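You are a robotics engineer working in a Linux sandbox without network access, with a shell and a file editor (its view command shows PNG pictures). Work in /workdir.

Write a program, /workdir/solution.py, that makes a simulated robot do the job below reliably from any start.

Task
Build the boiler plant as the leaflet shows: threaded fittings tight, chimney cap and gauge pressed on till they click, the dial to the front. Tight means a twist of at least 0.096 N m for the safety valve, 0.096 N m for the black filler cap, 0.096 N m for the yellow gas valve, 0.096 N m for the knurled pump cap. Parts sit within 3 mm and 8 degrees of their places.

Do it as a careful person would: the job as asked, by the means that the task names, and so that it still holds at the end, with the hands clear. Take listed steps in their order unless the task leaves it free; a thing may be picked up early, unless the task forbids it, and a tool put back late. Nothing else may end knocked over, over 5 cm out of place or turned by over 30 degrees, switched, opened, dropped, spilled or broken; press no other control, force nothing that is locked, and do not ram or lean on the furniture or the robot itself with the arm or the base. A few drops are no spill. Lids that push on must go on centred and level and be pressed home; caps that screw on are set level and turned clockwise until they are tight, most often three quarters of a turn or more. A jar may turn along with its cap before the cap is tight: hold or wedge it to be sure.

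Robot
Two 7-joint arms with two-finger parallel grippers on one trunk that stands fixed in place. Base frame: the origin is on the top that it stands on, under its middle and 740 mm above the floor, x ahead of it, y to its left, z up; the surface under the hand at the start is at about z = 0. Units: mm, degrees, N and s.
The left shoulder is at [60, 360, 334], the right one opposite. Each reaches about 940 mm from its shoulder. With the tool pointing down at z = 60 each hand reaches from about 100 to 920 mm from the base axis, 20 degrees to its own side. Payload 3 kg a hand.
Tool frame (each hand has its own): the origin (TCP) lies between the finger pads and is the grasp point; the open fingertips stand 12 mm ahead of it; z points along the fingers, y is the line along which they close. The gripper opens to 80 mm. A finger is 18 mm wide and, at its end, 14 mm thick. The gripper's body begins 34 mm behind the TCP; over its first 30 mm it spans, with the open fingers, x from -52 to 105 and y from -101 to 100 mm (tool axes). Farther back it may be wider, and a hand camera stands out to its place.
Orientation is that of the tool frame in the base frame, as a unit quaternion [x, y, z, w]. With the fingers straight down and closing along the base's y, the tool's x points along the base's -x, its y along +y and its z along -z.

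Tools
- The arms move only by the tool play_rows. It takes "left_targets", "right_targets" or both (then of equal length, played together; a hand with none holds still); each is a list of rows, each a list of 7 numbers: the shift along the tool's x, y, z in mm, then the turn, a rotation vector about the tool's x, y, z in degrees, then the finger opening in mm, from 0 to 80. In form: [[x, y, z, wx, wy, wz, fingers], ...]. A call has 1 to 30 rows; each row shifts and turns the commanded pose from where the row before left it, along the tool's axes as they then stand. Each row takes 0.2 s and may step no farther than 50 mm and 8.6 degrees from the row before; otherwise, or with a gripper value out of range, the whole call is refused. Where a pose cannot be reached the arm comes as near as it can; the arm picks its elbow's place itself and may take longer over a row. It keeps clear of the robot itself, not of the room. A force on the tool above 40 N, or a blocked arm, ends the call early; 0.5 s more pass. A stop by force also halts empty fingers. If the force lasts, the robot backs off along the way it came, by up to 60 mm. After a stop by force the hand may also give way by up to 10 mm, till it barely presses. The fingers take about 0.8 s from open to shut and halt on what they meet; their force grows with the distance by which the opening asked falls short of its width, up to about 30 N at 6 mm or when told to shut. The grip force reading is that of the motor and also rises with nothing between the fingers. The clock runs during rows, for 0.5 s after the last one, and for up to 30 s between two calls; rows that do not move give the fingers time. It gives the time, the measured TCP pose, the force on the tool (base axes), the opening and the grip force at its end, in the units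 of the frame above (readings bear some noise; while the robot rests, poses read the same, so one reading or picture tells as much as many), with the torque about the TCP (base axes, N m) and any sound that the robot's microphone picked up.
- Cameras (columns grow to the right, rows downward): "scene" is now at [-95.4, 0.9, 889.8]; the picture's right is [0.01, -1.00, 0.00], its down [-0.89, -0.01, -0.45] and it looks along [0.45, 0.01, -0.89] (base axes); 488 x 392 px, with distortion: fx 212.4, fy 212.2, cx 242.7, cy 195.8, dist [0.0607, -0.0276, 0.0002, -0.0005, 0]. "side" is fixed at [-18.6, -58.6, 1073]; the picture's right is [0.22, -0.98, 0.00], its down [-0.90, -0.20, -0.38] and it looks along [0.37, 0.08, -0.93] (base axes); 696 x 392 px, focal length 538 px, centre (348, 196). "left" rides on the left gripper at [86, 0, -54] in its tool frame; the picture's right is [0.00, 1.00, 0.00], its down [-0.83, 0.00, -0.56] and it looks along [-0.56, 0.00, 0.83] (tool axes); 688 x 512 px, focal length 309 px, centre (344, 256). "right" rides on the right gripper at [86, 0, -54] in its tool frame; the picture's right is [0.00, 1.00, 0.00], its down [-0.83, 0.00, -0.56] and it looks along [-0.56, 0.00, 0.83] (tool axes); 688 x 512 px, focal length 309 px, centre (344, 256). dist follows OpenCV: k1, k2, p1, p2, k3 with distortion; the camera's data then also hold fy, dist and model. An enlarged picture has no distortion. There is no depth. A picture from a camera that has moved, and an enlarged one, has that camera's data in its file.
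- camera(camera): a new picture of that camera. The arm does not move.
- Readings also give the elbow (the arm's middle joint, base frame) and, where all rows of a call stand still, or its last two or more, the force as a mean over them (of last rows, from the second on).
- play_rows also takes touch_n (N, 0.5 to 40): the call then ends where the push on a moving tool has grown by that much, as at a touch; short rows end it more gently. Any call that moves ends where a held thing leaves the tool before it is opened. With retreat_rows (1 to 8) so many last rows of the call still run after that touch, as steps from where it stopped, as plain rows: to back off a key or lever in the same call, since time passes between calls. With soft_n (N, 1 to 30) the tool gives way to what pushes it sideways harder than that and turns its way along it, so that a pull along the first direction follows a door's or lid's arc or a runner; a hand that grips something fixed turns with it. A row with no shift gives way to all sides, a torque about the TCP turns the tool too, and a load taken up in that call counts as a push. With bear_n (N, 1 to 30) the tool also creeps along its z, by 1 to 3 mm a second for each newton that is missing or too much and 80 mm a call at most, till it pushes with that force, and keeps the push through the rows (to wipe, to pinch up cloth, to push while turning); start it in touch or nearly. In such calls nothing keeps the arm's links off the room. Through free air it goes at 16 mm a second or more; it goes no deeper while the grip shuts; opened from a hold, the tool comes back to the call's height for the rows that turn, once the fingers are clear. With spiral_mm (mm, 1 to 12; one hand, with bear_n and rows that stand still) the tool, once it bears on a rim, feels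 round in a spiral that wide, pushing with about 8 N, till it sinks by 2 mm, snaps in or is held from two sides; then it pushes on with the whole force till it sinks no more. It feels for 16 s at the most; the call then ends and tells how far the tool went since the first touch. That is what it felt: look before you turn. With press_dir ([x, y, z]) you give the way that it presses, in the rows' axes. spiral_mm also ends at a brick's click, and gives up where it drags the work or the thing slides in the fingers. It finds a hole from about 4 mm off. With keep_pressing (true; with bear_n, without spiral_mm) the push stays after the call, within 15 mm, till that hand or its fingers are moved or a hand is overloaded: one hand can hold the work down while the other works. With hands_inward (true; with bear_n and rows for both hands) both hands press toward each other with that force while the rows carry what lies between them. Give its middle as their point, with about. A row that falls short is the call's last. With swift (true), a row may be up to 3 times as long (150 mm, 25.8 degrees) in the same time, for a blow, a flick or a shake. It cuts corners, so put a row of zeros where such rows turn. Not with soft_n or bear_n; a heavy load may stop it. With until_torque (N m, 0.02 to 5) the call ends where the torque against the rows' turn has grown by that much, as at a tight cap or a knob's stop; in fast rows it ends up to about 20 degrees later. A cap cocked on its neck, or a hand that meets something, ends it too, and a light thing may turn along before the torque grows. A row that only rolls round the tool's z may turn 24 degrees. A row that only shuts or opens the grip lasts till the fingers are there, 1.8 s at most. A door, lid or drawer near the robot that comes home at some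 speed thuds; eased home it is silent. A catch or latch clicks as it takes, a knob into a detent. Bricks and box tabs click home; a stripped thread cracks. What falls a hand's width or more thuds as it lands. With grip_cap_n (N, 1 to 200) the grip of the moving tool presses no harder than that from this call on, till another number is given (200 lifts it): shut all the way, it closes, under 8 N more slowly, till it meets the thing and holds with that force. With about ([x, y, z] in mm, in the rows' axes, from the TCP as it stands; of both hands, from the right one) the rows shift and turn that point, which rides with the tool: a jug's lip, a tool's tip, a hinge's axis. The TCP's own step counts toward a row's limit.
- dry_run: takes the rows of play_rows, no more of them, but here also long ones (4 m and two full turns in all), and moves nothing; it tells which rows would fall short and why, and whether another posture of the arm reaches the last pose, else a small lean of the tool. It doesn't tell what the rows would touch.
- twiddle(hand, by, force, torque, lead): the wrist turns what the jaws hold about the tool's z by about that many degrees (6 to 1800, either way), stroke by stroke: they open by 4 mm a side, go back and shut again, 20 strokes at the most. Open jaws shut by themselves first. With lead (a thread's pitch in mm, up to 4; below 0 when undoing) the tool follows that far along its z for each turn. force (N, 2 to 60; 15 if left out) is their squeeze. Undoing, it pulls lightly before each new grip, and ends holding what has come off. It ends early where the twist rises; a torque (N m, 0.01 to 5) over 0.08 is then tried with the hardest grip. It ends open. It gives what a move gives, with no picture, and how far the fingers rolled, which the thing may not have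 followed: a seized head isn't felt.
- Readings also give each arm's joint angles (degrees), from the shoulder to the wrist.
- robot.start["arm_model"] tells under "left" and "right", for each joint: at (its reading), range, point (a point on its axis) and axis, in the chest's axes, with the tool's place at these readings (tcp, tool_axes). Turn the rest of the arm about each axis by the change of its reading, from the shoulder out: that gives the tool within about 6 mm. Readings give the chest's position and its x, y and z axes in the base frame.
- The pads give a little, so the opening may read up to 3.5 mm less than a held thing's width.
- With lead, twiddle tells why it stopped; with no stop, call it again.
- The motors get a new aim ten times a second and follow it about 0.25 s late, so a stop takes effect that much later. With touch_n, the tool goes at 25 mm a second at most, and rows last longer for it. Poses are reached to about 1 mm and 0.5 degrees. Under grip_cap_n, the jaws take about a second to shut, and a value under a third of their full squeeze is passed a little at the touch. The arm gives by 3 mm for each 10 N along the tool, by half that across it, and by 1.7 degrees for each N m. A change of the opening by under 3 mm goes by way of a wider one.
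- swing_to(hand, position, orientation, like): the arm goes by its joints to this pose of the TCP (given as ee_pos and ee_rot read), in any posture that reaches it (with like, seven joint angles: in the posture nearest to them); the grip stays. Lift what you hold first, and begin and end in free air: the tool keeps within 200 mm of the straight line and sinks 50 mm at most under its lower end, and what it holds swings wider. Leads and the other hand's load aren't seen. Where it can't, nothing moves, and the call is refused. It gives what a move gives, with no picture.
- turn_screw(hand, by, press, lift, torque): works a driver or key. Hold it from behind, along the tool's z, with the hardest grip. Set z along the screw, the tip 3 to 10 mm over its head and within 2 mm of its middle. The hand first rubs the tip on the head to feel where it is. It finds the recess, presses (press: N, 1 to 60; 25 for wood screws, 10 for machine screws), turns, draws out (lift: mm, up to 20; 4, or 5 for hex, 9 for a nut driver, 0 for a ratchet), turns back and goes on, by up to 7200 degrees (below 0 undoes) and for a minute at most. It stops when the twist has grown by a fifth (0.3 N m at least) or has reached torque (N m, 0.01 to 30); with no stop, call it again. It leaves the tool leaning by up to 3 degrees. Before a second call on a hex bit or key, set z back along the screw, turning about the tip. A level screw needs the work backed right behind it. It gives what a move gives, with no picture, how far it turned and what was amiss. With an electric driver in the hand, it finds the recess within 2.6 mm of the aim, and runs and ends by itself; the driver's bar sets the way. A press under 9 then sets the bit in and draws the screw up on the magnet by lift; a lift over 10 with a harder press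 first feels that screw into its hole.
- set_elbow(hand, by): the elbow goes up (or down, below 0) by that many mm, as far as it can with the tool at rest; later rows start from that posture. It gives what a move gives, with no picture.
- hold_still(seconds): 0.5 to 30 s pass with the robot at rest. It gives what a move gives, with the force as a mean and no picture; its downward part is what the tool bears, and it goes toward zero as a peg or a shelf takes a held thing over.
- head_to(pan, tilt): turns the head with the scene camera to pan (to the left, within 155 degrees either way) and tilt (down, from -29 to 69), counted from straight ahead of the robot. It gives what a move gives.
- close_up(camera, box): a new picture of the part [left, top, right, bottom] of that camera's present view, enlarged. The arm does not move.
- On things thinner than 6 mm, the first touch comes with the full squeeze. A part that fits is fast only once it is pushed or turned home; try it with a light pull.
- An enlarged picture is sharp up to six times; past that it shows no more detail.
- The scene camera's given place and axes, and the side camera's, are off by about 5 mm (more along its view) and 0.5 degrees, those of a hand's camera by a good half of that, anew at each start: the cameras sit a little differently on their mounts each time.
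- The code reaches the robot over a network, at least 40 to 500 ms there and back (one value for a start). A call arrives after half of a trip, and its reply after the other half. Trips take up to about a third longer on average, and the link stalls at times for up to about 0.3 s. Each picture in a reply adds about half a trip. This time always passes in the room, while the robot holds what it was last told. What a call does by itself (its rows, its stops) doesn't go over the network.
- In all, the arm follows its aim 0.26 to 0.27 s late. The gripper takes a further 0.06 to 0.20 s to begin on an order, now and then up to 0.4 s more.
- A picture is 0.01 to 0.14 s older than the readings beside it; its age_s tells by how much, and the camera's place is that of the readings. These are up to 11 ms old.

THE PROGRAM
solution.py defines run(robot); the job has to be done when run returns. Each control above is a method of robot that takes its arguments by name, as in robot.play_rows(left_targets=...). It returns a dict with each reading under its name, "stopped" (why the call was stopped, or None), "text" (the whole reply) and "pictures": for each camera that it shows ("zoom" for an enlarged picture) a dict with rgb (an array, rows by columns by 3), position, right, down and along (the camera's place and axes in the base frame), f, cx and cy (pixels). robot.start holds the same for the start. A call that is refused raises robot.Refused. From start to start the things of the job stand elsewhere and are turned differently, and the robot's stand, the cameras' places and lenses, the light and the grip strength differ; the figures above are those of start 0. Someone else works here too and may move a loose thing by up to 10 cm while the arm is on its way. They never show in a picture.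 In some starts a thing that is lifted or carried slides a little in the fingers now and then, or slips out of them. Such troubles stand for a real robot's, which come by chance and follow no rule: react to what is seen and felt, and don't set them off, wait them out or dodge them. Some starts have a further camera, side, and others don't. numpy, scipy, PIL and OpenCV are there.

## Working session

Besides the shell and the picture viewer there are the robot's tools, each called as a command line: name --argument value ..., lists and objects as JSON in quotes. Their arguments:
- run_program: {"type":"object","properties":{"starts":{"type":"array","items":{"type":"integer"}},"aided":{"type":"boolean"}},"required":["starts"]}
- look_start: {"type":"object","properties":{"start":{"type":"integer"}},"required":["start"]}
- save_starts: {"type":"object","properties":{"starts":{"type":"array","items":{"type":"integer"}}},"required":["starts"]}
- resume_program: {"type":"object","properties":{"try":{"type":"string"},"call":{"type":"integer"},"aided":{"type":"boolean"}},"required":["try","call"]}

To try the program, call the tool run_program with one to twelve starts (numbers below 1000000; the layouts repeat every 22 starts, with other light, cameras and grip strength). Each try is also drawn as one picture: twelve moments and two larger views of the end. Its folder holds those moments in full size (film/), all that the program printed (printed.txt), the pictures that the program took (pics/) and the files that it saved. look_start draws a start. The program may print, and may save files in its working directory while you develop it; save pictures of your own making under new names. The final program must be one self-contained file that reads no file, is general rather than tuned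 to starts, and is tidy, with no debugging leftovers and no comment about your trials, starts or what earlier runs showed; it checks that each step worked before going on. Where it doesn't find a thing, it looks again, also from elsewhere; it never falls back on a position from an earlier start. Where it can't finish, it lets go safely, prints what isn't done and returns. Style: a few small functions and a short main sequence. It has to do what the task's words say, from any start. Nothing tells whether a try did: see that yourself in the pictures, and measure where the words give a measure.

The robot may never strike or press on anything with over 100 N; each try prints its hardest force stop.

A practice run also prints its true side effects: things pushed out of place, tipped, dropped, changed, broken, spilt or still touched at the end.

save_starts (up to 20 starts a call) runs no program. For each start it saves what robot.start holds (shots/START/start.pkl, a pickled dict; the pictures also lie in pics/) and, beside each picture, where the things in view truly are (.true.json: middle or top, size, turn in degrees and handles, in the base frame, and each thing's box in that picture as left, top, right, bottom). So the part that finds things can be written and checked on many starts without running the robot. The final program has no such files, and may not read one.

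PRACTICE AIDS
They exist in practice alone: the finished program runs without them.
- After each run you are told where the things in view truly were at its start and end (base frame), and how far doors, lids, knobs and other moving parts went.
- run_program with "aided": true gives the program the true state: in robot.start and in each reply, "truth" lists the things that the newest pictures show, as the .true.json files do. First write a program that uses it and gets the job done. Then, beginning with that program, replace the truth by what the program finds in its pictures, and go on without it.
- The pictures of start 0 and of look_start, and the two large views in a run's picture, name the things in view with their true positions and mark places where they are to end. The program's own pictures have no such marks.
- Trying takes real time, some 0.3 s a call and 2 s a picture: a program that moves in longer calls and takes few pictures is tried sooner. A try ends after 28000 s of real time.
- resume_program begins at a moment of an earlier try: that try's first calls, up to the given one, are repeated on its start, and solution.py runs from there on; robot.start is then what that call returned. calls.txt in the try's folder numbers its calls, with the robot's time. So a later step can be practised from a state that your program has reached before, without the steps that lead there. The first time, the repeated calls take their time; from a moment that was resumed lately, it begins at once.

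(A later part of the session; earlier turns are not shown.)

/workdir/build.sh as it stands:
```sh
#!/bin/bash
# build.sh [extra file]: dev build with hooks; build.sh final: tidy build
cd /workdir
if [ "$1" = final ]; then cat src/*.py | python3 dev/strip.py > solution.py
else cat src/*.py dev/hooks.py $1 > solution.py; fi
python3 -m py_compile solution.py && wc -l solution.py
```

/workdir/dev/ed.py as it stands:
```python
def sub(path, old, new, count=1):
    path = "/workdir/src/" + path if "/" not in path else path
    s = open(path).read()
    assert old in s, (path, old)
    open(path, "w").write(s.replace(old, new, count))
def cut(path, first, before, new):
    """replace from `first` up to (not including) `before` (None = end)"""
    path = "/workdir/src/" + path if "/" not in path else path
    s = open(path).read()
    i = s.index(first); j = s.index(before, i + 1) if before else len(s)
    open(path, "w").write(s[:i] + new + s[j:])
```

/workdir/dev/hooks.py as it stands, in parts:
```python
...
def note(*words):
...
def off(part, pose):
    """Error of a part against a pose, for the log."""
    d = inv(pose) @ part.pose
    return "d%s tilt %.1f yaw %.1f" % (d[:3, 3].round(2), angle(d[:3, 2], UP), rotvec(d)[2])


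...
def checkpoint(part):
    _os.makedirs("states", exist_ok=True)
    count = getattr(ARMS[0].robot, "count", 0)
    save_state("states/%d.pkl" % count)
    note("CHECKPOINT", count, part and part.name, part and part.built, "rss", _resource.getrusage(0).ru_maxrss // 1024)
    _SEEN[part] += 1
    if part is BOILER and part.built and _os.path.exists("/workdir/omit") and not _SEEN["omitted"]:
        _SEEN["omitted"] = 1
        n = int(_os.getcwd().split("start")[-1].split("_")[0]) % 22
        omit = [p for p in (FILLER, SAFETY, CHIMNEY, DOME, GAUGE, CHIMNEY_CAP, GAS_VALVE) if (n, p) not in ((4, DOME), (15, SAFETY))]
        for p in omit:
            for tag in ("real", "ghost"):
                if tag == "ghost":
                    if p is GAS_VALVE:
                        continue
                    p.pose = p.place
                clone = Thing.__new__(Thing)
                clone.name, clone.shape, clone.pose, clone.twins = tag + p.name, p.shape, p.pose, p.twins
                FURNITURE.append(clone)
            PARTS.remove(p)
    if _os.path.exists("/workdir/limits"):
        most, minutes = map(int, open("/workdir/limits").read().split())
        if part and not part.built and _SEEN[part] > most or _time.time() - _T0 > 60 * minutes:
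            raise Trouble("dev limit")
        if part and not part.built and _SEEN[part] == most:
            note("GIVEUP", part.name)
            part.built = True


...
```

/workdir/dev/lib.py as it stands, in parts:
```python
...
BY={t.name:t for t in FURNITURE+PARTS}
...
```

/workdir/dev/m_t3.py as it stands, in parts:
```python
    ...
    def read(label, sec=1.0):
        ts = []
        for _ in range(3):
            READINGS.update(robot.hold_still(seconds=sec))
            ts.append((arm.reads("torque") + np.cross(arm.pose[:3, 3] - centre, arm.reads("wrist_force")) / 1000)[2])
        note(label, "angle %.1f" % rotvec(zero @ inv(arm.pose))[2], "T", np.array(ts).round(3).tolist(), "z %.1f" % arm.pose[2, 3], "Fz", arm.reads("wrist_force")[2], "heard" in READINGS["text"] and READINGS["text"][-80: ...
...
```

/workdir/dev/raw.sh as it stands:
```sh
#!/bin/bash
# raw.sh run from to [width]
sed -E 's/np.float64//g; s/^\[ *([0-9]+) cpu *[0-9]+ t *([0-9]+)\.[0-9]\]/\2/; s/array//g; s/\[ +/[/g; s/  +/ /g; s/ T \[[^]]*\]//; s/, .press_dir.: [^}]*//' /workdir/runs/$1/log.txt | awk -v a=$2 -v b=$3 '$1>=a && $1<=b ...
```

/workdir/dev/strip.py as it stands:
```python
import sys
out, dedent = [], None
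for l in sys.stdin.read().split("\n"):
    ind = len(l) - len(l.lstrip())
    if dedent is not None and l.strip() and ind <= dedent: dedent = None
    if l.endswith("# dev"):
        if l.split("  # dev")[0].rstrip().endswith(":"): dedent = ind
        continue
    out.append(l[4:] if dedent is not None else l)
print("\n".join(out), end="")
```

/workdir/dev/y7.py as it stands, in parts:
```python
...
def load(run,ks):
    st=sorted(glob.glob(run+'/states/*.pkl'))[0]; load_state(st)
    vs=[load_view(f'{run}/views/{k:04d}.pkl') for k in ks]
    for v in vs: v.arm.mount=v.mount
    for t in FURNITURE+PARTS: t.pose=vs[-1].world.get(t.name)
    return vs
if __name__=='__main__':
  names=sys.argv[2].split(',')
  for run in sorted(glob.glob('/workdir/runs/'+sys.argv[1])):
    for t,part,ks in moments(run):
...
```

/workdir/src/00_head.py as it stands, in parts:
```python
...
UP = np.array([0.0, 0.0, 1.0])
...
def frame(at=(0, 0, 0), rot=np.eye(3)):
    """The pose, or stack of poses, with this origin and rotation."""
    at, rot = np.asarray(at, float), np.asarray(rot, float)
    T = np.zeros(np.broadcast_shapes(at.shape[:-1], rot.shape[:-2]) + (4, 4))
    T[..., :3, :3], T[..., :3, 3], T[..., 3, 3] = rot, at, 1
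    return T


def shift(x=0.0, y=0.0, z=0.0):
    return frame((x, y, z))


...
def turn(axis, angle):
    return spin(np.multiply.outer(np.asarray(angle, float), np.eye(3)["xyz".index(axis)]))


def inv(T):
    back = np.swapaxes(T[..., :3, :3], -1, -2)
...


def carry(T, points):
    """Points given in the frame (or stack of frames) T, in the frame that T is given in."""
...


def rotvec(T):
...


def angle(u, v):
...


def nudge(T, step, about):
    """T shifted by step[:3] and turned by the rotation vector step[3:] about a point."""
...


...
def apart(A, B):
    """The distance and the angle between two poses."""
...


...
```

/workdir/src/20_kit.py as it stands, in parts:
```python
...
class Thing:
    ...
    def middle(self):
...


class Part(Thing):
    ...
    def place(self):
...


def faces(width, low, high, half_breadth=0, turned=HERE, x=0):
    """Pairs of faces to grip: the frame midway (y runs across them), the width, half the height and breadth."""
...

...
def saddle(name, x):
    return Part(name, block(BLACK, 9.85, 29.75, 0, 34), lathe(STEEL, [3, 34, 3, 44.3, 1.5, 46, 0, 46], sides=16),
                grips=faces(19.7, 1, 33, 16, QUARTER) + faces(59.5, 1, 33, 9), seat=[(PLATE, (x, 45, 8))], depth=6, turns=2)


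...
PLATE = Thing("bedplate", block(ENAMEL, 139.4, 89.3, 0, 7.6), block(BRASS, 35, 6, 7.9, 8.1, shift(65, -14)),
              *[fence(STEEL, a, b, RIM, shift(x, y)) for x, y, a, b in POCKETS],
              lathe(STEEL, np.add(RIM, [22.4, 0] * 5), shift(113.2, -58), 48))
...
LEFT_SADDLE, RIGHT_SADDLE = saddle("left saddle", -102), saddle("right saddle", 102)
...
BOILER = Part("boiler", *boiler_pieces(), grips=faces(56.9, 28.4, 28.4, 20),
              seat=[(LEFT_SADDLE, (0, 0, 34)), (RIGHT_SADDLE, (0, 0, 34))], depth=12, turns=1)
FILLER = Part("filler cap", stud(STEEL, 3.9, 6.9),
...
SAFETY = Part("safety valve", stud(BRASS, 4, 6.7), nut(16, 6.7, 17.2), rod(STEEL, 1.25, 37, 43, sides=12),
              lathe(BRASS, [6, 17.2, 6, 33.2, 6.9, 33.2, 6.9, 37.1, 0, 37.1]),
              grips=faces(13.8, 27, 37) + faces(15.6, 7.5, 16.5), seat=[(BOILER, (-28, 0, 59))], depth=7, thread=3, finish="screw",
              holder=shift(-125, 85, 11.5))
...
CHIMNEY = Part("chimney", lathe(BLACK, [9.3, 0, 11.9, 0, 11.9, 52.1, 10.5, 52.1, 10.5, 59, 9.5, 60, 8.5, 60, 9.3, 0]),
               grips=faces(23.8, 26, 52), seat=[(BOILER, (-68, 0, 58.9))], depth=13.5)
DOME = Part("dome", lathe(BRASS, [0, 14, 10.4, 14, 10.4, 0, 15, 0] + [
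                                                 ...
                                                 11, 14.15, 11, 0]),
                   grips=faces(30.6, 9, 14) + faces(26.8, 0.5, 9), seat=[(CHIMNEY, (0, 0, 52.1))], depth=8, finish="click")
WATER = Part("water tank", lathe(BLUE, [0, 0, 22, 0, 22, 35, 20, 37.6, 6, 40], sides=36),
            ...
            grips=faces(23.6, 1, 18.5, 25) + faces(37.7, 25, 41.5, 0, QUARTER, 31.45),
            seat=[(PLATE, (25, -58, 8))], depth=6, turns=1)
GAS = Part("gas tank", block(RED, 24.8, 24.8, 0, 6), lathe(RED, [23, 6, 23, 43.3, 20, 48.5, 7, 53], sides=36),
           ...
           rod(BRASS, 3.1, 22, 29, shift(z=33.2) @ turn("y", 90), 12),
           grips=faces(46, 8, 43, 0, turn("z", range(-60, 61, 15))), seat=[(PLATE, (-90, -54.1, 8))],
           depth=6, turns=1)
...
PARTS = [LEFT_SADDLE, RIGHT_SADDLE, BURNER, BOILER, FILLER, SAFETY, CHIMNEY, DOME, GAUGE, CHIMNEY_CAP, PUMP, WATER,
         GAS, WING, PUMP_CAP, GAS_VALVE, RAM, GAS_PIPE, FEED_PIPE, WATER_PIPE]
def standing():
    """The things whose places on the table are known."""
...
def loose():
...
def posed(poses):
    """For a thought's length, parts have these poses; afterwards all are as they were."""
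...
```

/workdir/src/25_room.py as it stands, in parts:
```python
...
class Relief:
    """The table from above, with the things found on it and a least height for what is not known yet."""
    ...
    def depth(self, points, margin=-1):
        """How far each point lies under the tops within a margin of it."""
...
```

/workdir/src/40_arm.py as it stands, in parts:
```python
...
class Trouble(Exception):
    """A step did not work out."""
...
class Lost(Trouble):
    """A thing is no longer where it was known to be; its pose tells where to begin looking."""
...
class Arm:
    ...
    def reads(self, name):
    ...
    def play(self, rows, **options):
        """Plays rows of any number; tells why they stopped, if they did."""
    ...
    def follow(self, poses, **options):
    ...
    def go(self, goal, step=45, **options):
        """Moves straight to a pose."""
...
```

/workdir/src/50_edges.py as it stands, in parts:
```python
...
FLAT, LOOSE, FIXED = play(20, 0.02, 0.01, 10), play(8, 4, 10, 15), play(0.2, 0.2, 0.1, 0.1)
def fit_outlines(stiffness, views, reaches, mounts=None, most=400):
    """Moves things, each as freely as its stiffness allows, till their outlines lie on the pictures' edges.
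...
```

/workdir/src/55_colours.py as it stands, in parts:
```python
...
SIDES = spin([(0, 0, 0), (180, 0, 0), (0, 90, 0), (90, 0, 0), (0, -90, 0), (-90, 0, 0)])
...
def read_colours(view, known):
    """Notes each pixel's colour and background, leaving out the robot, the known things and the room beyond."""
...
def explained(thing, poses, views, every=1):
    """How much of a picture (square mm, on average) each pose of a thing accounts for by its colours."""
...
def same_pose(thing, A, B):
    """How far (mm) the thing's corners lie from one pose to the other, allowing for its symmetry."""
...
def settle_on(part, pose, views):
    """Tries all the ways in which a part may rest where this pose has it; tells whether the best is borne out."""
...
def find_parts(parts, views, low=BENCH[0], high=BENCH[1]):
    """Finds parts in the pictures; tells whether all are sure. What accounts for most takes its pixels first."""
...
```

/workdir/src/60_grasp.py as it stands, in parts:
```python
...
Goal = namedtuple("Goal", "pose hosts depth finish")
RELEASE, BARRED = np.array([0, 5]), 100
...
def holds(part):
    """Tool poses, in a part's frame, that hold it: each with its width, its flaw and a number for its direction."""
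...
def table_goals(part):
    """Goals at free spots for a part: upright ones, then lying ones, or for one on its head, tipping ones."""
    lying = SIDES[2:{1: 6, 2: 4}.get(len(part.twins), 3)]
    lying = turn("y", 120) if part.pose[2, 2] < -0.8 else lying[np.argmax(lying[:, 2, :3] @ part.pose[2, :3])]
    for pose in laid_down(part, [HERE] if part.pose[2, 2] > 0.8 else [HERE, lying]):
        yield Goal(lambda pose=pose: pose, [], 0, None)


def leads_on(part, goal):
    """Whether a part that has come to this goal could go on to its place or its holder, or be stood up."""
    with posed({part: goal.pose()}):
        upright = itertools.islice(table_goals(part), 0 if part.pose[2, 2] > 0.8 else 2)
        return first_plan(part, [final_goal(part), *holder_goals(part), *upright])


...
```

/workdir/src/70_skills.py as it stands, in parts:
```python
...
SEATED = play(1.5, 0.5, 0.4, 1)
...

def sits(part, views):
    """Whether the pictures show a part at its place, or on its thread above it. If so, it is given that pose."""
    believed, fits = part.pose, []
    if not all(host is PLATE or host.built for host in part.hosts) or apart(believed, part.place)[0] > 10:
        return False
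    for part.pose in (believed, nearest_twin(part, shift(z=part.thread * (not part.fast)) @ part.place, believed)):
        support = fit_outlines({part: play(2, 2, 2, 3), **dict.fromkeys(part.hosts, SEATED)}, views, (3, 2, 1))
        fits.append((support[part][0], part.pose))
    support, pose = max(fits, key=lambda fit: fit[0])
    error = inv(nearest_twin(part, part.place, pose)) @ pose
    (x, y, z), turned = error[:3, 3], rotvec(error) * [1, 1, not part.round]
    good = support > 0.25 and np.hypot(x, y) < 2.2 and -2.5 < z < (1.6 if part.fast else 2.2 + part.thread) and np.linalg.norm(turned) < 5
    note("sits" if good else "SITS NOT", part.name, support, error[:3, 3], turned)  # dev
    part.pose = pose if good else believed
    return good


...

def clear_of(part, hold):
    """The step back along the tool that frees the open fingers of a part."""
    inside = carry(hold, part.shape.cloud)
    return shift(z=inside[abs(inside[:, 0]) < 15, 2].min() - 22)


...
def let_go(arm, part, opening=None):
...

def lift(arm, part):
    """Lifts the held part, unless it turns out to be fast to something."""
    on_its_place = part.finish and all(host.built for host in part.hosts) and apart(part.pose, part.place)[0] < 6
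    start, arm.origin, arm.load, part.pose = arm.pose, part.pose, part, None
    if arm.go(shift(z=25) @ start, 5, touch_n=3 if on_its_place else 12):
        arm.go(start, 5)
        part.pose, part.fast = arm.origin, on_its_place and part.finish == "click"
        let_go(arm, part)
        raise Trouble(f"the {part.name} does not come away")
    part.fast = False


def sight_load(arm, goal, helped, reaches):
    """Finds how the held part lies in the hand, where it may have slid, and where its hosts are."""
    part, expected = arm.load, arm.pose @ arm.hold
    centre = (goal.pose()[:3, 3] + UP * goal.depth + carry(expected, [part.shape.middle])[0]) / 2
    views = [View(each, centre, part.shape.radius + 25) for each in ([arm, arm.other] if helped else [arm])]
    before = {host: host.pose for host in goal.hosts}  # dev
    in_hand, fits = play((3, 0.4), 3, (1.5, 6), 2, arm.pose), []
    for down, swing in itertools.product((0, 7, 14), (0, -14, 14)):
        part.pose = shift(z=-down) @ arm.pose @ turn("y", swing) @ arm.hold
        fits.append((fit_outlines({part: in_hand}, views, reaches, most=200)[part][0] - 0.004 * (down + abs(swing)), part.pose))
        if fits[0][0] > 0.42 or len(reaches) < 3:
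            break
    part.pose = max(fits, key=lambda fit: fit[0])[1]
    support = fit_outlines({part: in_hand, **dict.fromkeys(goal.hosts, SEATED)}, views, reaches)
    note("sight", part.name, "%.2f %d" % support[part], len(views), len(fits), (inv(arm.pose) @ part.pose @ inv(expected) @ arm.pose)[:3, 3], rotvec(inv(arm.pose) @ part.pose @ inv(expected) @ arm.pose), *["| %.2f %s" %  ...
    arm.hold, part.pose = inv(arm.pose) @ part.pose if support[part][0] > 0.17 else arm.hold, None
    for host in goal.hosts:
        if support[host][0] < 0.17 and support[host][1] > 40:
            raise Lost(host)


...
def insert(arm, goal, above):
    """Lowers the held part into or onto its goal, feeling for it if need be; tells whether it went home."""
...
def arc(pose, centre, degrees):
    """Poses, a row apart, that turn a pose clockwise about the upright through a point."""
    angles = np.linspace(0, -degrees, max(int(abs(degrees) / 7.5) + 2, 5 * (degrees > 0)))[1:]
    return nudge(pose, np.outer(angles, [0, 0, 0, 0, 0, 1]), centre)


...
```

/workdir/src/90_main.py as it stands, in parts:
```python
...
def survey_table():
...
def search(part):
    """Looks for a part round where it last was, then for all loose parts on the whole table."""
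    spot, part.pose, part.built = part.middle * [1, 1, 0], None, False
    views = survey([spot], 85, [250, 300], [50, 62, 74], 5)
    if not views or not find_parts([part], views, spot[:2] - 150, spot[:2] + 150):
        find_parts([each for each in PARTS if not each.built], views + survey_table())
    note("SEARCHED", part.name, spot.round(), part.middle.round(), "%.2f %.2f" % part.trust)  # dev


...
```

```bash
cd /workdir; export OMP_NUM_THREADS=1 OPENBLAS_NUM_THREADS=1; python3 - <<'E'
import sys; sys.path.insert(0,'dev')
from ed import *
cut('src/70_skills.py','def sits(','def clear_of','''def near_its_place(part, within=10):
    return all(host is PLATE or host.built for host in part.hosts) and apart(part.pose, part.place)[0] < within


def nearest_twin(part, pose, to):
    twins = pose @ part.twins
    return twins[apart(twins, to)[1].argmin()]


def best_fit(part, starts, stiffness, views, reaches):
    """Gives a part the pose, fitted from one of these starts, that its outline bears out best; returns how well."""
    fits = []
    for part.pose in starts:
        fits.append((fit_outlines(stiffness, views, reaches)[part][0], part.pose))
    support, part.pose = max(fits, key=lambda fit: fit[0])
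    return support


def fit_askew(part, views):
    """Fits a part that may be somewhat shifted, tilted or turned from where it is thought to be."""
    steps = np.r_[np.zeros((1, 6)), np.diag([4, 4, 4, 10, 10, 18]), -np.diag([4, 4, 4, 10, 10, 18])]
    best_fit(part, nudge(part.pose, steps, part.middle), {part: LOOSE}, views, (5, 3, 1.5))
    return fit_outlines({part: LOOSE}, views, (2, 1))[part][0]


def sits(part, views):
    """Whether the pictures show a part at its place, or on its thread above it. If so, it is given that pose."""
    if not near_its_place(part):
        return False
    believed = part.pose
    starts = believed, nearest_twin(part, shift(z=part.thread * (not part.fast)) @ part.place, believed)
    support = best_fit(part, starts, {part: play(2, 2, 2, 3), **dict.fromkeys(part.hosts, SEATED)}, views, (3, 2, 1))
    pose = part.pose
    if support < 0.33 and fit_askew(part, views) > support + 0.06:
        pose = part.pose
    error = inv(nearest_twin(part, part.place, pose)) @ pose
    (x, y, z), turned = error[:3, 3], np.linalg.norm(rotvec(error) * [1, 1, not part.round])
    highest = 1.6 if part.fast else 2.2 + part.thread
    good = support > (0.18 if part.fast else 0.23) and np.hypot(x, y) < 2.2 and -2.5 < z < highest and turned < 5
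    note("sits" if good else "SITS NOT", part.name, support, error[:3, 3], rotvec(error) * [1, 1, not part.round], pose is part.pose)  # dev
    part.pose = pose if good else believed
    return good


def right_way_round(part, views):
    """Turns a part end for end if its whole outline speaks for that: a stud is too small to tell by colours."""
    poses, fits = part.pose @ frame(part.shape.heart) @ SIDES[:2] @ frame(-part.shape.heart), []
    if Relief([part]).depth(carry(poses[1], part.shape.corners), 0).max() < 5:
        for part.pose in poses:
            support, length = fit_outlines({part: play(1, 1, 1, 1)}, views, (2, 1), most=2000)[part]
            fits.append(((support - 0.15) * length, part.pose))
        note("  flip", [round(fit[0]) for fit in fits])  # dev
        part.pose = max(fits, key=lambda fit: fit[0])[1]


def settle(part, views):
    """Settles the pose of a loose part from close pictures of it."""
    expected, part.pose = part.pose, None
    for view in views:
        read_colours(view, standing())
    if not (views and settle_on(part, expected, views)):
        part.pose = expected
        if not views or fit_askew(part, views) < 0.3 or explained(part, part.pose[None], views)[0] < -0.03 * part.shape.area:
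            part.pose = expected
            raise Lost(part)
        part.trust = fit_outlines({part: LOOSE}, views, (1,))[part][0], -9.0  # dev
    right_way_round(part, views)
    if angle(part.pose[:3, 2], UP) < 4:
        part.pose = frame(part.middle) @ turn("z", rotvec(part.pose)[2]) @ frame(-part.shape.middle)
        fit_outlines({part: play(3, 3, 0.3, 10)}, views, (2, 1))
    note("inspect", part.name, "%.2f %.2f" % part.trust, part.middle.round(), "tilt %.0f" % angle(part.pose[:3, 2], UP), off(part, expected))  # dev


''')
cut('src/70_skills.py','def lift(','def sight_load','''def lift(arm, part):
    """Lifts the held part, unless it slips or is fast to something; one that is clicked on is turned to its heading."""
    on_its_place = bool(part.finish) and near_its_place(part, 6)
    start, arm.origin, arm.load, part.pose = arm.pose, part.pose, part, None
    stuck = arm.go(shift(z=25) @ start, 5, touch_n=3 if on_its_place else 12)
    part.fast = bool(stuck) and on_its_place and part.finish == "click"
    if stuck or abs(arm.reads("opening") - arm.width) > 3.5:
        arm.go(start, 3, **({} if stuck else {"touch_n": 3}))
        if part.fast and not part.round:
            arm.follow(arc(arm.pose, part.place[:3, 3], rotvec(arm.origin @ inv(part.place))[2]), until_torque=0.1)
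        part.pose = arm.pose @ arm.hold if stuck else arm.origin
        let_go(arm, part, min(arm.width + RELEASE[1] + 1, 80))
        raise Trouble(f"the {part.name} does not come away with the hand")


''')
sub('src/70_skills.py','''    angles = np.linspace(0, -degrees, max(int(abs(degrees) / 7.5) + 2, 5 * (degrees > 0)))[1:]''','''    angles = np.linspace(0, -degrees, max(int(abs(degrees) / 7.5) + 2, 5 * (degrees > 0)))[1:]''')
sub('src/90_main.py','''        find_parts([each for each in PARTS if not each.built], views + survey_table())''',
'''        find_parts([part] + [each for each in loose() if not near_its_place(each)], views + survey_table())''')
sub('src/90_main.py','''    if not views or not find_parts([part], views, spot[:2] - 150, spot[:2] + 150):
''','''    if not views or not find_parts([part], views, spot[:2] - 150, spot[:2] + 150):
        part.pose = None
''')
sub('src/60_grasp.py','''    with posed({part: goal.pose()}):
        upright''','''    with posed({part: shift(z=-1.2) @ goal.pose()}):
        upright''')
sub('src/60_grasp.py','''        yield Goal(lambda pose=pose: pose, [], 0, None)''','''        if same_pose(part, pose, part.pose) > 10:
            yield Goal(lambda pose=pose: pose, [], 0, None)''')
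E
cat > dev/y9.py <<'E'
exec(open('/workdir/dev/y7.py').read().split("if __name__")[0])
for spec in sys.argv[1:]:
    run,ks,name,what=spec.split(':'); part=BY[name.replace('_',' ')]
    vs=load('/workdir/runs/'+run,list(map(int,ks.split(','))))
    for p in PARTS: p.built=p.pose is not None and p is not part and all(h.pose is not None for h in p.hosts) and apart(p.pose,p.place)[0]<5
    part.fast='f' in what; print('==',spec); t=time.process_time()
    if 's' in what: sits(part,vs)
    if 'i' in what:
        try: settle(part,vs); print(off(part,part.place))
        except Lost as e: print(e)
    print('%.1fs'%(time.process_time()-t))
E
python3 dev/y9.py 028_start32:238,239:white_pipe:si 028_start32:244,245:gauge:fsi 028_start32:240,241,242,243:gauge:fs 028_start40:127,128:gauge:fs 028_start41:129,130:gauge:fs 028_start24:273,274:gauge:fs 028_start26:50,51:left_saddle:i 028_start26:74,75:left_saddle:i 028_start26:71,72:left_saddle:i  028_start26:68,69:left_saddle:i | cut -c1-150
```

```text
== 028_start32:238,239:white_pipe:si
d[ 0.85 -5.34 -0.12] tilt 0.1 yaw 10.2
2.6s
== 028_start32:244,245:gauge:fsi
d[0.28 0.   1.08] tilt 0.0 yaw 25.4
1.3s
== 028_start32:240,241,242,243:gauge:fs
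1.4s
== 028_start40:127,128:gauge:fs
0.2s
== 028_start41:129,130:gauge:fs
0.2s
== 028_start24:273,274:gauge:fs
0.1s
== 028_start26:50,51:left_saddle:i
d[-38.    -0.3    9.55] tilt 74.6 yaw 1.3
0.5s
== 028_start26:74,75:left_saddle:i
d[ 165.15 -208.48   37.96] tilt 179.7 yaw 0.1
0.4s
== 028_start26:71,72:left_saddle:i
d[ 155.7  -201.56    1.49] tilt 89.5 yaw -36.0
0.4s
== 028_start26:68,69:left_saddle:i
d[ 159.83 -203.25    1.4 ] tilt 91.3 yaw -37.2
0.4s
```

```bash
cd /workdir; export OMP_NUM_THREADS=1 OPENBLAS_NUM_THREADS=1; python3 - <<'E'
import sys; sys.path.insert(0,'dev')
from ed import *
sub('src/70_skills.py','''    pose = part.pose
    if support < 0.33 and fit_askew(part, views) > support + 0.06:
        pose = part.pose
''','''    pose, askew = part.pose, fit_askew(part, views) if support < 0.33 else 0
    if askew > support + 0.06:
        support, pose = askew, part.pose
''')
sub('src/70_skills.py',''', pose is part.pose)  # dev''',''', askew)  # dev''')
sub('dev/y9.py','''for spec in''','''lib.QUIET=False
for spec in''')
E
python3 dev/y9.py 028_start32:238,239:white_pipe:si 028_start32:244,245:gauge:fs 028_start32:240,241,242,243:gauge:fs 028_start40:127,128:gauge:fs 028_start41:129,130:gauge:fs 028_start24:273,274:gauge:fs 028_start24:269,270,271,272:gauge:fs 028_start26:50,51:left_saddle:i 028_start26:74,75:left_saddle:i | cut -c1-150; dev/raw.sh 028_start24 2585 2700 150 | grep -v -E "view|travel|guess|choose" | head -50
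```

```text
== 028_start32:238,239:white_pipe:si
SITS NOT white pipe 0.51 [ 0.88 -5.3  -0.11] [ 0.12 -0.17 10.17] 0.51
  choose white pipe [354.07  67.61  69.65] tilt 3 0.19 0.99 0.03 t3 | 0.04 1.00 -0.02 t97
  flip [157, 3]
inspect white pipe 0.51 -9.00 [355.  63.  69.] tilt 0 d[-0.13 -5.85 -1.8 ] tilt 1.5 yaw 7.8
d[ 0.85 -5.34 -0.12] tilt 0.1 yaw 10.2
2.2s
== 028_start32:244,245:gauge:fs
SITS NOT gauge 0.57 [0.21 0.07 1.1 ] [ 0.14  0.09 25.33] 0.57
0.7s
== 028_start32:240,241,242,243:gauge:fs
SITS NOT gauge 0.39 [0.17 0.09 1.14] [ 0.44  0.24 26.06] 0.39
1.2s
== 028_start40:127,128:gauge:fs
sits gauge 0.45 [ 0.21  0.11 -0.08] [ 0.11 -0.06 -2.96] 0
0.1s
== 028_start41:129,130:gauge:fs
sits gauge 0.40 [ 0.16 -0.3   0.92] [ 0.12 -0.15  0.74] 0
0.1s
== 028_start24:273,274:gauge:fs
sits gauge 0.44 [-0.08 -0.03 -0.01] [-0.12  0.07  2.32] 0
0.1s
== 028_start24:269,270,271,272:gauge:fs
sits gauge 0.26 [ 0.15  1.01 -0.08] [2.47 0.18 1.97] 0.26
1.5s
== 028_start26:50,51:left_saddle:i
  choose left saddle [424.72 129.65  20.59] tilt 106 0.43 1.13 0.74 t106 | 0.41 1.13 0.75 t106 | 0.26 1.05 0.64 t15 | 0.19 0.97 0.64 t79 | 0.17 0.85 0
  flip [81, 97]
inspect left saddle 0.43 0.74 [425. 118.  24.] tilt 75 d[ 0.38 -0.63 34.36] tilt 179.0 yaw 1.0
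d[-38.    -0.3    9.55] tilt 74.6 yaw 1.3
0.5s
== 028_start26:74,75:left_saddle:i
  choose left saddle [216.57 -63.4   35.15] tilt 0 0.34 1.11 0.74 t0 | 0.34 1.11 0.73 t0 | 0.41 0.92 0.73 t180 | 0.12 0.98 0.65 t89 | 0.13 0.87 0.54 t
  flip [64, 74]
inspect left saddle 0.34 0.74 [217. -63.  23.] tilt 180 d[ 0.08 -1.35 33.51] tilt 179.7 yaw -0.1
d[ 165.15 -208.48   37.96] tilt 179.7 yaw 0.1
0.4s
2586 play l 9 [330.9 121.7 283.2] F [0.2 0.4 -0.1] w 16.7 stops so far: 1, the hardest at 40 N
2590 play l 14 [283.2 -2.7 218.2] F [0.5 -0.5 0.1] w 16.7 stops so far: 1, the hardest at 40 N
2595 play l 18 [355. 199.1 254.5] F [0.1 -0.6 0.8] w 16.7 stops so far: 1, the hardest at 40 N
2600 play l 18 [177.6 122.1 284.3] F [0.4 -0.8 -0.7] w 16.7 stops so far: 1, the hardest at 40 N
2600 CHECK plate d[-1.26 -0.54 -0. ] tilt 0.0 yaw -0.0
2600 sits left saddle 0.31 [-0.67 0.56 -0.67] [0.82 -0.38 0.27]
2600 sits right saddle 0.34 [1.12 0.47 -0.61] [-0.16 -0.65 -0.11]
2600 sits burner 0.31 [-0.35 -0.07 0.55] [0.15 -0.25 -0.42]
2600 sits boiler 0.34 [-0.28 -0.63 1.05] [0.33 0.18 0.32]
2600 sits filler cap 0.38 [0.46 -0.08 0.06] [-0.87 -0.71 -0. ]
2600 sits safety valve 0.27 [-0.2 0.82 -0.81] [0.89 0.13 -0. ]
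2600 sits chimney 0.40 [0.11 -0.05 0.47] [-0.65 -0.67 -0. ]
2600 SITS NOT dome 0.22 [1.22 0.63 -0.92] [0.45 -0.98 0. ]
2607 play l 23 [289. 142.6 233.6] F [-0.6 0.7 -0.3] w 16.7 stops so far: 1, the hardest at 40 N
2611 play l 12 [263.5 78.3 219.1] F [-1.4 0.4 0.1] w 16.7 stops so far: 1, the hardest at 40 N
2611 sits dome 0.56 [0.4 0.84 -0.08] [0.46 -0.7 0. ]
2611 SITS NOT gauge 0.24 [0.47 1.75 -0.61] [2.73 -0.29 2.18]
2614 play l 6 [360.8 119.3 230.5] F [-0.1 0.5 -0.1] w 16.7 stops so far: 1, the hardest at 40 N
2618 play l 14 [358.1 218.4 233.7] F [0.3 0.3 -0.2] w 16.7 stops so far: 1, the hardest at 40 N
2618 SITS NOT gauge 0.24 [0.22 0.68 -0.77] [1.54 -0.34 0.7 ]
2618 sits chimney cap 0.49 [-0.07 -0.02 -0.56] [0.99 -0.28 0. ]
2618 sits pump 0.34 [-0.19 0.28 0.83] [1.24 -0.23 0.06]
2618 sits water tank 0.36 [-1.16 -0.08 -0.37] [0.45 0.82 0. ]
2618 sits gas tank 0.37 [0.69 0.66 0.23] [0.48 -0.59 0.09]
2618 sits pump cap 0.33 [-0.32 -0.5 -0.33] [-0.8 0.72 0. ]
2618 sits gas valve 0.35 [-0.57 0.12 0.81] [-0.3 0.99 0. ]
2618 sits pump ram 0.38 [0.01 -0.32 -0.01] [-0.09 0.28 -0. ]
2618 sits yellow pipe 0.33 [-0. 0.05 -0.2 ] [0.05 -0.03 1.15]
2618 sits white pipe 0.38 [0.27 -0.06 -0.21] [-0.24 0.32 -0.1 ]
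2618 sits blue pipe 0.29 [-0.06 0.29 -0.44] [-0.12 0.12 -0.12]
2624 play l 8 [353.8 166.5 248.9] F [-0.2 -0.6 0.4] w 16.7 stops so far: 1, the hardest at 40 N
2627 play l 10 [345.6 107.3 232.2] F [-1.2 -0.3 0.5] w 16.7 stops so far: 1, the hardest at 40 N
2627 sits gauge 0.27 [-0.03 1.14 -0.64] [2.41 0.06 -0.18]
2627 CHECKPOINT 1354 gauge True rss 283
2629 play l 5 [305.8 6.3 218. ] F [-0.1 0.9 -0.4] w 16.7 stops so far: 1, the hardest at 40 N
2634 play l 16 [354.9 200.3 255.1] F [1.3 0.3 -0.3] w 16.7 stops so far: 1, the hardest at 40 N
2636 play l 8 [360. 97.7 220.5] F [-1.2 0. 0.5] w 16.7 stops so far: 1, the hardest at 40 N
2640 play l 12 [281.6 -1.8 218.1] F [0.5 -0.8 0.5] w 16.7 stops so far: 1, the hardest at 40 N
2640 CHECK plate d[0.25 -0.07 -0. ] tilt 0.0 yaw 0.0
2640 sits left saddle 0.40 [-0.26 0.29 -0.79] [0.45 -0.46 0.04]
2640 sits right saddle 0.37 [0.8 0.41 -0.63] [-0.07 -0.3 0.2 ]
2640 sits burner 0.37 [-0.28 0.19 0.17] [0.28 -0.12 -0.35]
2640 sits boiler 0.34 [-0.12 -0.56 0.85] [0.2 0.06 0.14]
2640 sits filler cap 0.40 [-0.08 -0.31 -0.1 ] [-1.3 0.03 -0. ]
2640 sits safety valve 0.27 [-0.62 0.6 -0.85] [0.98 0.53 0. ]
2640 sits chimney 0.49 [-0.47 0.5 1.07] [0.93 0.31 -0. ]
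2640 sits dome 0.29 [0.97 0.07 -2.11] [-0.18 -0.83 0. ]
2640 sits gauge 0.27 [-0.03 1.14 -0.68] [1.95 0.17 1.08]
2640 sits chimney cap 0.43 [-0.12 0.92 -0.89] [0.89 -0.89 0. ]
2640 sits pump 0.40 [-0.38 0.01 0.69] [0.43 -0.29 -0.19]
```

```bash
cd /workdir; n=$(grep -n -m1 "stops so far" runs/028_start24/log.txt | cut -d: -f1); sed -n "$((n-9)),$((n+6))p" runs/028_start24/log.txt | cut -c17-330; echo; dev/raw.sh 028_start32 900 1200 130 | grep -E "PLAN|TROUBLE|sits|gripped|stroke (0|1|[0-9]*[05]) " | head -40
```

```text
566.6] sight boiler 0.40 1161 2 9 [-0.23 -0.05 -0.32] [-0.18  0.1  -0.37] | 0.49 d[ 1.17 -0.04 -0.07] tilt 0.1 yaw 0.4 | 0.57 d[-0.31  0.27 -0.08] tilt 0.1 yaw 0.6
569.5]   play l 5  [239.9 140.8  97.5] F [ 0.   0.  -5.7] T [ 0.02 -0.01 -0.04] w 55.5 
569.5] view 85 left f 309 [154.13 106.24 145.05]
569.5] view 86 right f 664 [467.99 -90.81 260.28]
569.5] sight boiler 0.39 1072 2 1 [-0.39 -0.02 -0.13] [-0.04 -0.04 -0.  ] | 0.49 d[ 0.07  0.15 -0.03] tilt 0.1 yaw 0.3 | 0.53 d[-0.04 -0.01 -0.02] tilt 0.1 yaw 0.1
575.5]   play r 24  [ 374.9 -576.5  360.3] F [ 0.2  0.  -0.3] T [0.01 0.01 0.  ] w 65.9 
577.0]   play l 4  [238.3 142.2  94.5] F [-0.1 -0.2 -3.6] T [-0.02  0.01  0.01] w 55.5 
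579.6]   play l 11 {'touch_n': 5} [239.1 140.8  82. ] F [ 0.1  1.1 -5.6] T [-0.01  0.   -0.01] w 55.5 row 10: touch; 
579.6] lowered boiler [ 0.54 -0.63  2.19]
581.6]   play l 10 {'bear_n': 8, 'spiral_mm': 3, 'press_dir': [0.08951837051592725, 0.01049343559964061, 0.9959298916838921]} [237.3 141.2  81.2] F [-0.4  0.3 -6.1] T [-0.01  0.01  0.  ] w 55.5 row 7: the force on the tool passed its limit at 40 N ;  the left tool went since the first touch: [-1.8, 0.5, 0.9] stop
581.6] spiral boiler [-1.26 -0.23  1.39]
582.6]   play l 1  [237.6 140.5  80.8] F [-1.3 -0.1  2.1] T [ 0.01 -0.04  0.  ] w 61.5  stops so far: 1, the hardest at 40 N
584.9]   play l 8  [232.2 140.1 135.8] F [0.  1.2 0.9] T [-0.01  0.   -0.01] w 61.5  stops so far: 1, the hardest at 40 N
584.9] CHECKPOINT 339 boiler False rss 277
591.6]   play l 29  [315.3 151.8 231.2] F [ 0.2 -0.1 -0.7] T [0.01 0.01 0.02] w 61.5  stops so far: 1, the hardest at 40 N
591.6] travel left 1.67 0.36 [  18.  -23.   14.  156.   22.   62. -147.]

904 stroke 10 111.00 T 0.03 F [-1.6 -1.1 4.6] 0
955 stroke 15 111.10 T 0.04 F [-0.1 0.5 1.4] 0
987 TROUBLE the safety valve does not come tight
996 sits safety valve 0.37 [-0.02 -0.35 -0.23] [-0.7 -0.05 0. ]
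996 PLAN safety valve 4.36 right 13.80 18.80 [0.03 -0.41 33.52] lean 0 111
1006 gripped safety valve 13.2 13.80 0.12 0.14 0.53 25.9
1008 stroke 0 12.82 T -0.08 F [-2.1 0.3 0.3] 1
1012 stroke 1 15.54 T -0.04 F [0.2 -0.3 -0.4] 2
1051 sits safety valve 0.36 [-0.26 -0.17 -0.22] [-0.25 0.47 0. ]
1059 PLAN chimney 2.97 right 23.80 39.80 [-0. -0. 39.83] lean 0 ['boiler']
1070 gripped chimney 23.0 23.80 0.13 -0.95 -0.47 25.4
1117 sits chimney 0.60 [0.07 -0.6 0.64] [-0.07 0.03 -0. ]
1132 PLAN dome 5.99 left 30 46 [0.19 -0.36 19.24] lean 10 ['boiler']
1159 gripped dome 28.5 30 -0.30 0.77 -0.19 26.1
```

```bash
cd /workdir; dev/raw.sh 028_start32 900 1052 130 | grep -E "stroke" | cut -c1-70; for r in runs/028_*; do grep -E "\] (lowered|spiral) " $r/log.txt | sed -E 's/^[^]]*\] //' | awk -v r=${r: -2} '/^lowered/{l=$0} /^spiral/{s=$0; sub(/.*\[/,"[",s); print r, l, "->", s}'; done | sed 's/lowered //; s/  */ /g' | sort -k2,3 | awk '{printf "%s%s", $0, (NR%2?" || ":"\n")}'
```

```text
904 stroke 10 111.00 T 0.03 F [-1.6 -1.1 4.6] 0
914 stroke 11 111.36 T 0.04 F [-0.1 3.8 0.4] 0
923 stroke 12 92.57 T -0.06 F [-0.6 0.9 0.1] 0
933 stroke 13 111.00 T 0.02 F [1.2 -0.4 0.7] 0
944 stroke 14 110.90 T 0.06 F [-1.9 0.2 0.4] 0
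955 stroke 15 111.10 T 0.04 F [-0.1 0.5 1.4] 0
967 stroke 16 110.89 T 0.03 F [0.3 0.7 -0.3] 0
978 stroke 17 111.00 T 0.06 F [0.9 -0.3 -0.3] 0
1008 stroke 0 12.82 T -0.08 F [-2.1 0.3 0.3] 1
1012 stroke 1 15.54 T -0.04 F [0.2 -0.3 -0.4] 2
1021 stroke 2 110.74 T 0.09 F [1.6 -0.1 -0.3] 2
1032 stroke 3 111.32 T 0.06 F [1.8 -0.3 0. ] 2
1039 stroke 4 15.80 T -0.10 F [-0.2 0. -0.6] 3
24 blue pipe [-0.83 -0.97 5.93] -> [-0.73 -3.67 0.23] || 24 blue pipe [0.45 1.17 8.4 ] -> [3.85 1.07 1.7 ]
37 blue pipe [ 0.3 -0.21 5.27] -> [ 1.4 -1.51 0.07] || 24 boiler [ 0.54 -0.63 2.19] -> [-1.26 -0.23 1.39]
27 boiler [ 0.15 -0.58 2.07] -> [-0.75 -0.78 1.27] || 41 boiler [ 0.54 -0.37 10.52] -> [ 0.14 -0.27 0.92]
26 boiler [-0.33 -0.73 6.99] -> [2.47 1.97 2.39] || 41 boiler [-0.62 0.05 2.33] -> [1.98 2.05 3.03]
40 burner [ 0.07 -0.31 4.04] -> [0.17 0.89 0.14] || 24 burner [-0.11 0.58 4.86] -> [-1.41 -0.92 -0.14]
35 burner [-0.37 -0.34 2.91] -> [0.33 0.66 0.91] || 27 dome [-0.67 -0.55 9.82] -> [-2.17 -1.25 0.32]
37 dome [-0.69 0.23 9.48] -> [-0.49 -2.67 0.08] || 22 gas tank [-0.1 -0.07 5.76] -> [0.8 1.13 1.66]
24 gas tank [-1.01 0.5 5.21] -> [ 0.39 -0.1 0.41] || 27 gas tank [-0.31 0.65 5.47] -> [ 0.39 -0.05 0.27]
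30 gas tank [0.12 0.67 6.26] -> [-0.68 -0.03 0.96] || 37 gas tank [0.29 0.44 6. ] -> [-1.01 -0.16 0.8 ]
41 gas tank [-0.17 0.04 5.25] -> [-1.17 0.04 0.85] || 24 gas valve [-0.38 -1.58 6.3 ] -> [-0.58 -0.28 -0.3 ]
41 gauge [-0.3 0.19 6.38] -> [-0.3 1.09 -0.42] || 24 gauge [-0.4 0.57 5.15] -> [0.1 0.27 0.05]
40 gauge [-0.57 0.2 5.64] -> [1.33 0.9 0.54] || 41 gauge [0.65 0.36 7.12] -> [ 2.15 3.36 -0.78]
26 left saddle [ 0.05 -0.34 11.87] -> [ 0.95 -3.44 11.97] || 26 left saddle [-0.11 -0.73 11.98] -> [ 0.09 -3.43 11.98]
26 left saddle [-0.34 -0.32 11.95] -> [ 2.56 0.28 11.95] || 27 left saddle [-0.29 0.3 4.68] -> [-0.09 -1.2 0.08]
30 left saddle [ 0.31 -0.29 3.19] -> [-0.69 -1.09 -1.41] || 31 left saddle [0.21 0.59 3.73] -> [-0.49 -0.91 -0.07]
35 left saddle [-0.53 1.2 3.28] -> [ 0.37 -2.3 -0.82] || 22 pump [0.54 0.49 5.32] -> [0.14 0.49 0.62]
22 pump cap [-0.11 -0.59 3.55] -> [-0.61 0.61 -0.05] || 24 pump cap [-0.9 0.64 3.78] -> [ 0.2 0.54 -0.12]
31 pump cap [0.83 0.97 4.15] -> [ 0.63 1.07 -0.05] || 24 pump ram [-0.88 -0.67 20.36] -> [0.22 2.33 0.16]
22 right saddle [0.12 0.46 4.63] -> [-0.48 0.96 -0.47] || 27 right saddle [-0.22 0.16 3.8 ] -> [-0.82 -0.74 -0.8 ]
31 right saddle [0.1 0.59 4.24] -> [-0.4 -0.11 -0.56] || 37 right saddle [-0.07 -0.06 3.83] -> [-0.37 0.64 -0.17]
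22 water tank [ 0.57 -0.05 3.88] -> [-0.53 -0.05 0.48] || 24 water tank [ 0.15 -0.56 3.66] -> [-0.65 0.64 0.76]
27 water tank [-0.34 0.69 2.71] -> [-0.14 1.29 0.11] || 24 white pipe [ 0.31 -0.18 5.65] -> [ 3.11 -0.58 -4.75]
31 white pipe [1.2 0.44 5.89] -> [-0.1 1.44 -0.21] || 32 white pipe [-0.03 -0.89 8.54] -> [0.97 1.71 1.74]
35 white pipe [-0.44 0.21 4.81] -> [ 1.16 3.21 -1.19] || 40 white pipe [-0.19 0.72 4.31] -> [-3.09 1.92 -2.49]
41 white pipe [0.13 0.26 5.38] -> [-0.87 2.26 -0.12] || 30 wing valve [ 0.18 -0.81 5.92] -> [-4.72 1.49 0.62]
30 wing valve [ 0.42 -0.8 6.56] -> [-0.58 0.5 0.46] || 37 wing valve [ 0.34 -0.33 5.07] -> [ 0.84 -2.33 -0.23]
24 yellow pipe [ 0.73 -0.31 5.91] -> [ 1.33 0.19 -0.09] || 27 yellow pipe [ 0.36 -0.66 7.1 ] -> [ 0.26 -0.56 0.1 ]
32 yellow pipe [-0.18 0.34 5.82] -> [-1.28 -4.26 -3.88] || 35 yellow pipe [0.34 0.65 5.03] -> [ 0.24 -0.95 -3.37]
40 yellow pipe [1.03 0.79 3.42] -> [ 0.63 0.69 -2.98] || 
```

```bash
cd /workdir; python3 - <<'E'
import re,glob
for f in sorted(glob.glob('runs/028_*/log.txt')):
    out=[];cur=None
    for l in open(f):
        m=re.search(r'\] gripped (.*?) ([\d.]+) ([\d.]+) .* ([\d.]+)$',l)
        if m: g=m
        m=re.search(r'\] stroke (\d+) (\S+) T (\S+)',l)
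        if m:
            if m[1]=='0': cur=[g[1][:6],g[3],g[4],[]]; out.append(cur)
            cur[3].append(float(m[2]))
    s=''
    for n,w,F,t in out:
        full=max(t); k=next((i for i,x in enumerate(t) if x<full-6),len(t))
        s+=' | %s %s n%d %s'%(n,F,k,','.join('%.0f'%x for x in t[k:][-8:]))
    print(f[14:16],s)
E
```

```text
22  | filler 25.3 n13 47,3,3 | safety 25.2 n12 78,111,8,8,8 | pump c 25.6 n79 11,10,10 | gas va 25.1 n13 13,5,5
24  | filler 35.3 n13 46,3,3 | safety 35.0 n12 81,110,9,8,9 | pump c 35.3 n80 9,2 | gas va 34.8 n12 82,3,5,6
26 
27  | filler 38.8 n13 86,1,3,4 | safety 39.2 n12 89,7,1,3 | pump c 38.8 n80 2,6,2 | gas va 39.3 n13 10,5,4
30  | filler 35.7 n13 80,4,2,3 | safety 36.2 n12 80,4,9,4 | pump c 35.9 n79 10,7,7 | gas va 36.0 n13 9,5,6
31  | filler 35.8 n13 49,7,3 | safety 35.9 n12 83,4,2,2 | pump c 36.5 n80 0,2 | gas va 36.0 n20 39,3,3
32  | filler 26.5 n13 49,8,1 | safety 26.4 n12 93,111,111,111,111,111 | safety 25.9 n0 13,16,111,111,16 | pump c 25.7 n79 10,2,2 | gas va 25.7 n18 66,4,5,5
34  | filler 36.0 n13 87,2,2,2 | safety 36.0 n12 84,3,83,6,8 | pump c 36.0 n79 8,6,5 | gas va 36.2 n19 48,5,5,6
35  | filler 29.8 n13 42,1,3 | safety 30.1 n12 70,2,4,3 | pump c 30.1 n68 1,6,3 | gas va 29.6 n19 49,6,4,5
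37  | filler 24.9 n13 48,1,2 | safety 25.1 n12 81,111,20,111,19,18 | pump c 25.3 n82 1,3 | gas va 24.9 n13 14,5,5
40  | filler 27.7 n13 86,1,6,6 | safety 28.4 n12 64,111,3,5 | pump c 27.8 n83 1,1 | gas va 28.1 n12 85,3,3,3
41  | filler 37.0 n13 47,2,3 | safety 37.1 n12 83,2,8,8 | pump c 37.4 n79 8,2 | gas va 36.7 n12 104,13,5,14
```

```bash
cd /workdir; export OMP_NUM_THREADS=1 OPENBLAS_NUM_THREADS=1; python3 - <<'E'
import sys; sys.path.insert(0,'dev')
from ed import *
k='src/20_kit.py'
sub(k,'seat=[(PLATE, (x, 45, 8))]','seat=[(PLATE, (x, 45, 7.6))]')
sub(k,'[(LEFT_SADDLE, (0, 0, 34)), (RIGHT_SADDLE, (0, 0, 34))]','[(LEFT_SADDLE, (0, 0, 34.8)), (RIGHT_SADDLE, (0, 0, 34.8))]')
sub(k,'(BOILER, (-68, 0, 58.9))','(BOILER, (-68, 0, 59.5))')
sub(k,'(CHIMNEY, (0, 0, 52.1))','(CHIMNEY, (0, 0, 51.9))')
sub(k,'(PLATE, (25, -58, 8))','(PLATE, (25, -58, 8.5))')
sub(k,'(PLATE, (-90, -54.1, 8))','(PLATE, (-90, -54.1, 8.5))')
sub(k,'faces(15.6, 7.5, 16.5)','faces(18.4, 7.5, 16.5)')
E
python3 -c "
exec(open('/workdir/dev/lib.py').read()); w,f,k,T=holds(SAFETY)
for x in np.unique(w): print(x,(w==x).sum(),f[w==x].min())"
grep -E "CHECKPOINT [0-9]+ (safety|filler)" runs/028_start37/log.txt; grep -E "CHECKPOINT [0-9]+ white" runs/028_start32/log.txt | head -2; cat resume.txt 2>/dev/null
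```

```text
13.8 1624 2.136445763530038
18.4 2546 3.0261981754437537
[1308 cpu  78 t 765.5] CHECKPOINT 422 filler cap False rss 275
[1401 cpu  80 t 820.5] CHECKPOINT 456 filler cap False rss 275
[1740 cpu  85 t 966.3] CHECKPOINT 501 filler cap False rss 275
[1756 cpu  86 t 973.5] CHECKPOINT 507 filler cap True rss 275
[1871 cpu  90 t1030.8] CHECKPOINT 537 safety valve False rss 291
[2009 cpu  92 t1100.3] CHECKPOINT 573 safety valve False rss 291
[2407 cpu  94 t1284.7] CHECKPOINT 625 safety valve False rss 291
[2419 cpu  94 t1291.7] CHECKPOINT 631 safety valve True rss 291
[5801 cpu 148 t2695.1] CHECKPOINT 1221 white pipe False rss 274
[6082 cpu 172 t2882.9] CHECKPOINT 1316 white pipe False rss 274
```

```bash
cd /workdir; python3 - <<'E'
import sys; sys.path.insert(0,'dev')
from ed import *
sub('dev/hooks.py','''    if _os.path.exists("/workdir/limits"):''','''    if part and part.built and _os.path.exists("/workdir/until") and part.name == open("/workdir/until").read().strip():
        raise Trouble("dev until")
    if _os.path.exists("/workdir/limits"):''')
E
printf 'runs/028_start37/states/573.pkl\nruns/028_start32/states/1221.pkl\n' > resume.txt; echo "safety valve" > until; touch margin; ./build.sh
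```

```text
2103 solution.py
```

resume_program --try "028_start37" --call 573

```text
start 37: the program ran to its end; ended at 2548 s after 811 calls; force stops 0; side effects: none; picture: runs/031_start37/film.png
truly, at the start (base frame, mm): boiler bedplate middle [380.0, -50.0, 7.0], turned -90.0 degrees; ceramic burner middle [328.0, 281.0, 34.0], turned -78.0 degrees; boiler saddle middle [192.0, 251.0, 30.0], turned -103.0 degrees; boiler saddle middle [137.0, 117.0, 23.0], turned 71.0 degrees; copper boiler middle [479.0, 272.0, 47.0], turned -78.0 degrees; steam dome middle [429.0, -381.0, 25.0], turned -178.0 degrees; black chimney middle [270.0, 141.0, 40.0], turned -78.0 degrees; red gas tank middle [144.0, -55.0, 31.0], turned 170.0 degrees; blue water tank middle [200.0, 30.0, 24.0], turned 80.0 degrees; hand pump middle [405.0, 302.0, 34.0], turned -78.0 degrees; wing valve middle [389.0, -214.0, 10.0], turned 148.0 degrees; pump ram middle [270.0, -512.0, 24.0], turned -56.0 degrees; yellow gas pipe middle [290.0, -160.0, 12.0], turned 93.0 degrees; white feed pipe middle [493.0, -130.0, 21.0], turned -126.0 degrees; blue water pipe middle [411.0, -119.0, 29.0], turned -137.0 degrees; safety valve middle [182.0, -335.0, 12.0], turned -169.0 degrees
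truly, at the end (base frame, mm): boiler bedplate middle [380.0, -49.0, 7.0], turned -90.0 degrees; ceramic burner middle [407.0, -48.0, 32.0], turned -90.0 degrees; boiler saddle middle [425.0, -151.0, 31.0], turned -90.0 degrees; boiler saddle middle [425.0, 54.0, 31.0], turned -90.0 degrees; copper boiler middle [455.0, 204.0, 32.0], turned -98.0 degrees; steam dome middle [429.0, -381.0, 25.0], turned -178.0 degrees; black chimney middle [270.0, 141.0, 40.0], turned -78.0 degrees; red gas tank middle [144.0, -55.0, 31.0], turned 170.0 degrees; blue water tank middle [200.0, 30.0, 24.0], turned 80.0 degrees; hand pump middle [404.0, 304.0, 34.0], turned -78.0 degrees; wing valve middle [525.0, -418.0, 16.0], turned 91.0 degrees; pump ram middle [270.0, -512.0, 24.0], turned -56.0 degrees; yellow gas pipe middle [349.0, -299.0, 17.0], turned -135.0 degrees; white feed pipe middle [472.0, -276.0, 32.0], turned -77.0 degrees; blue water pipe middle [559.0, -508.0, 21.0], turned 180.0 degrees; safety valve middle [412.0, 239.0, 23.0], turned -132.0 degrees
Stopped: dev limit
Not done: boiler, filler cap, safety valve, chimney, dome, gauge, chimney cap, pump, water tank, gas tank, wing valve, pump cap, gas valve, pump ram, yellow pipe, white pipe, blue pipe
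```

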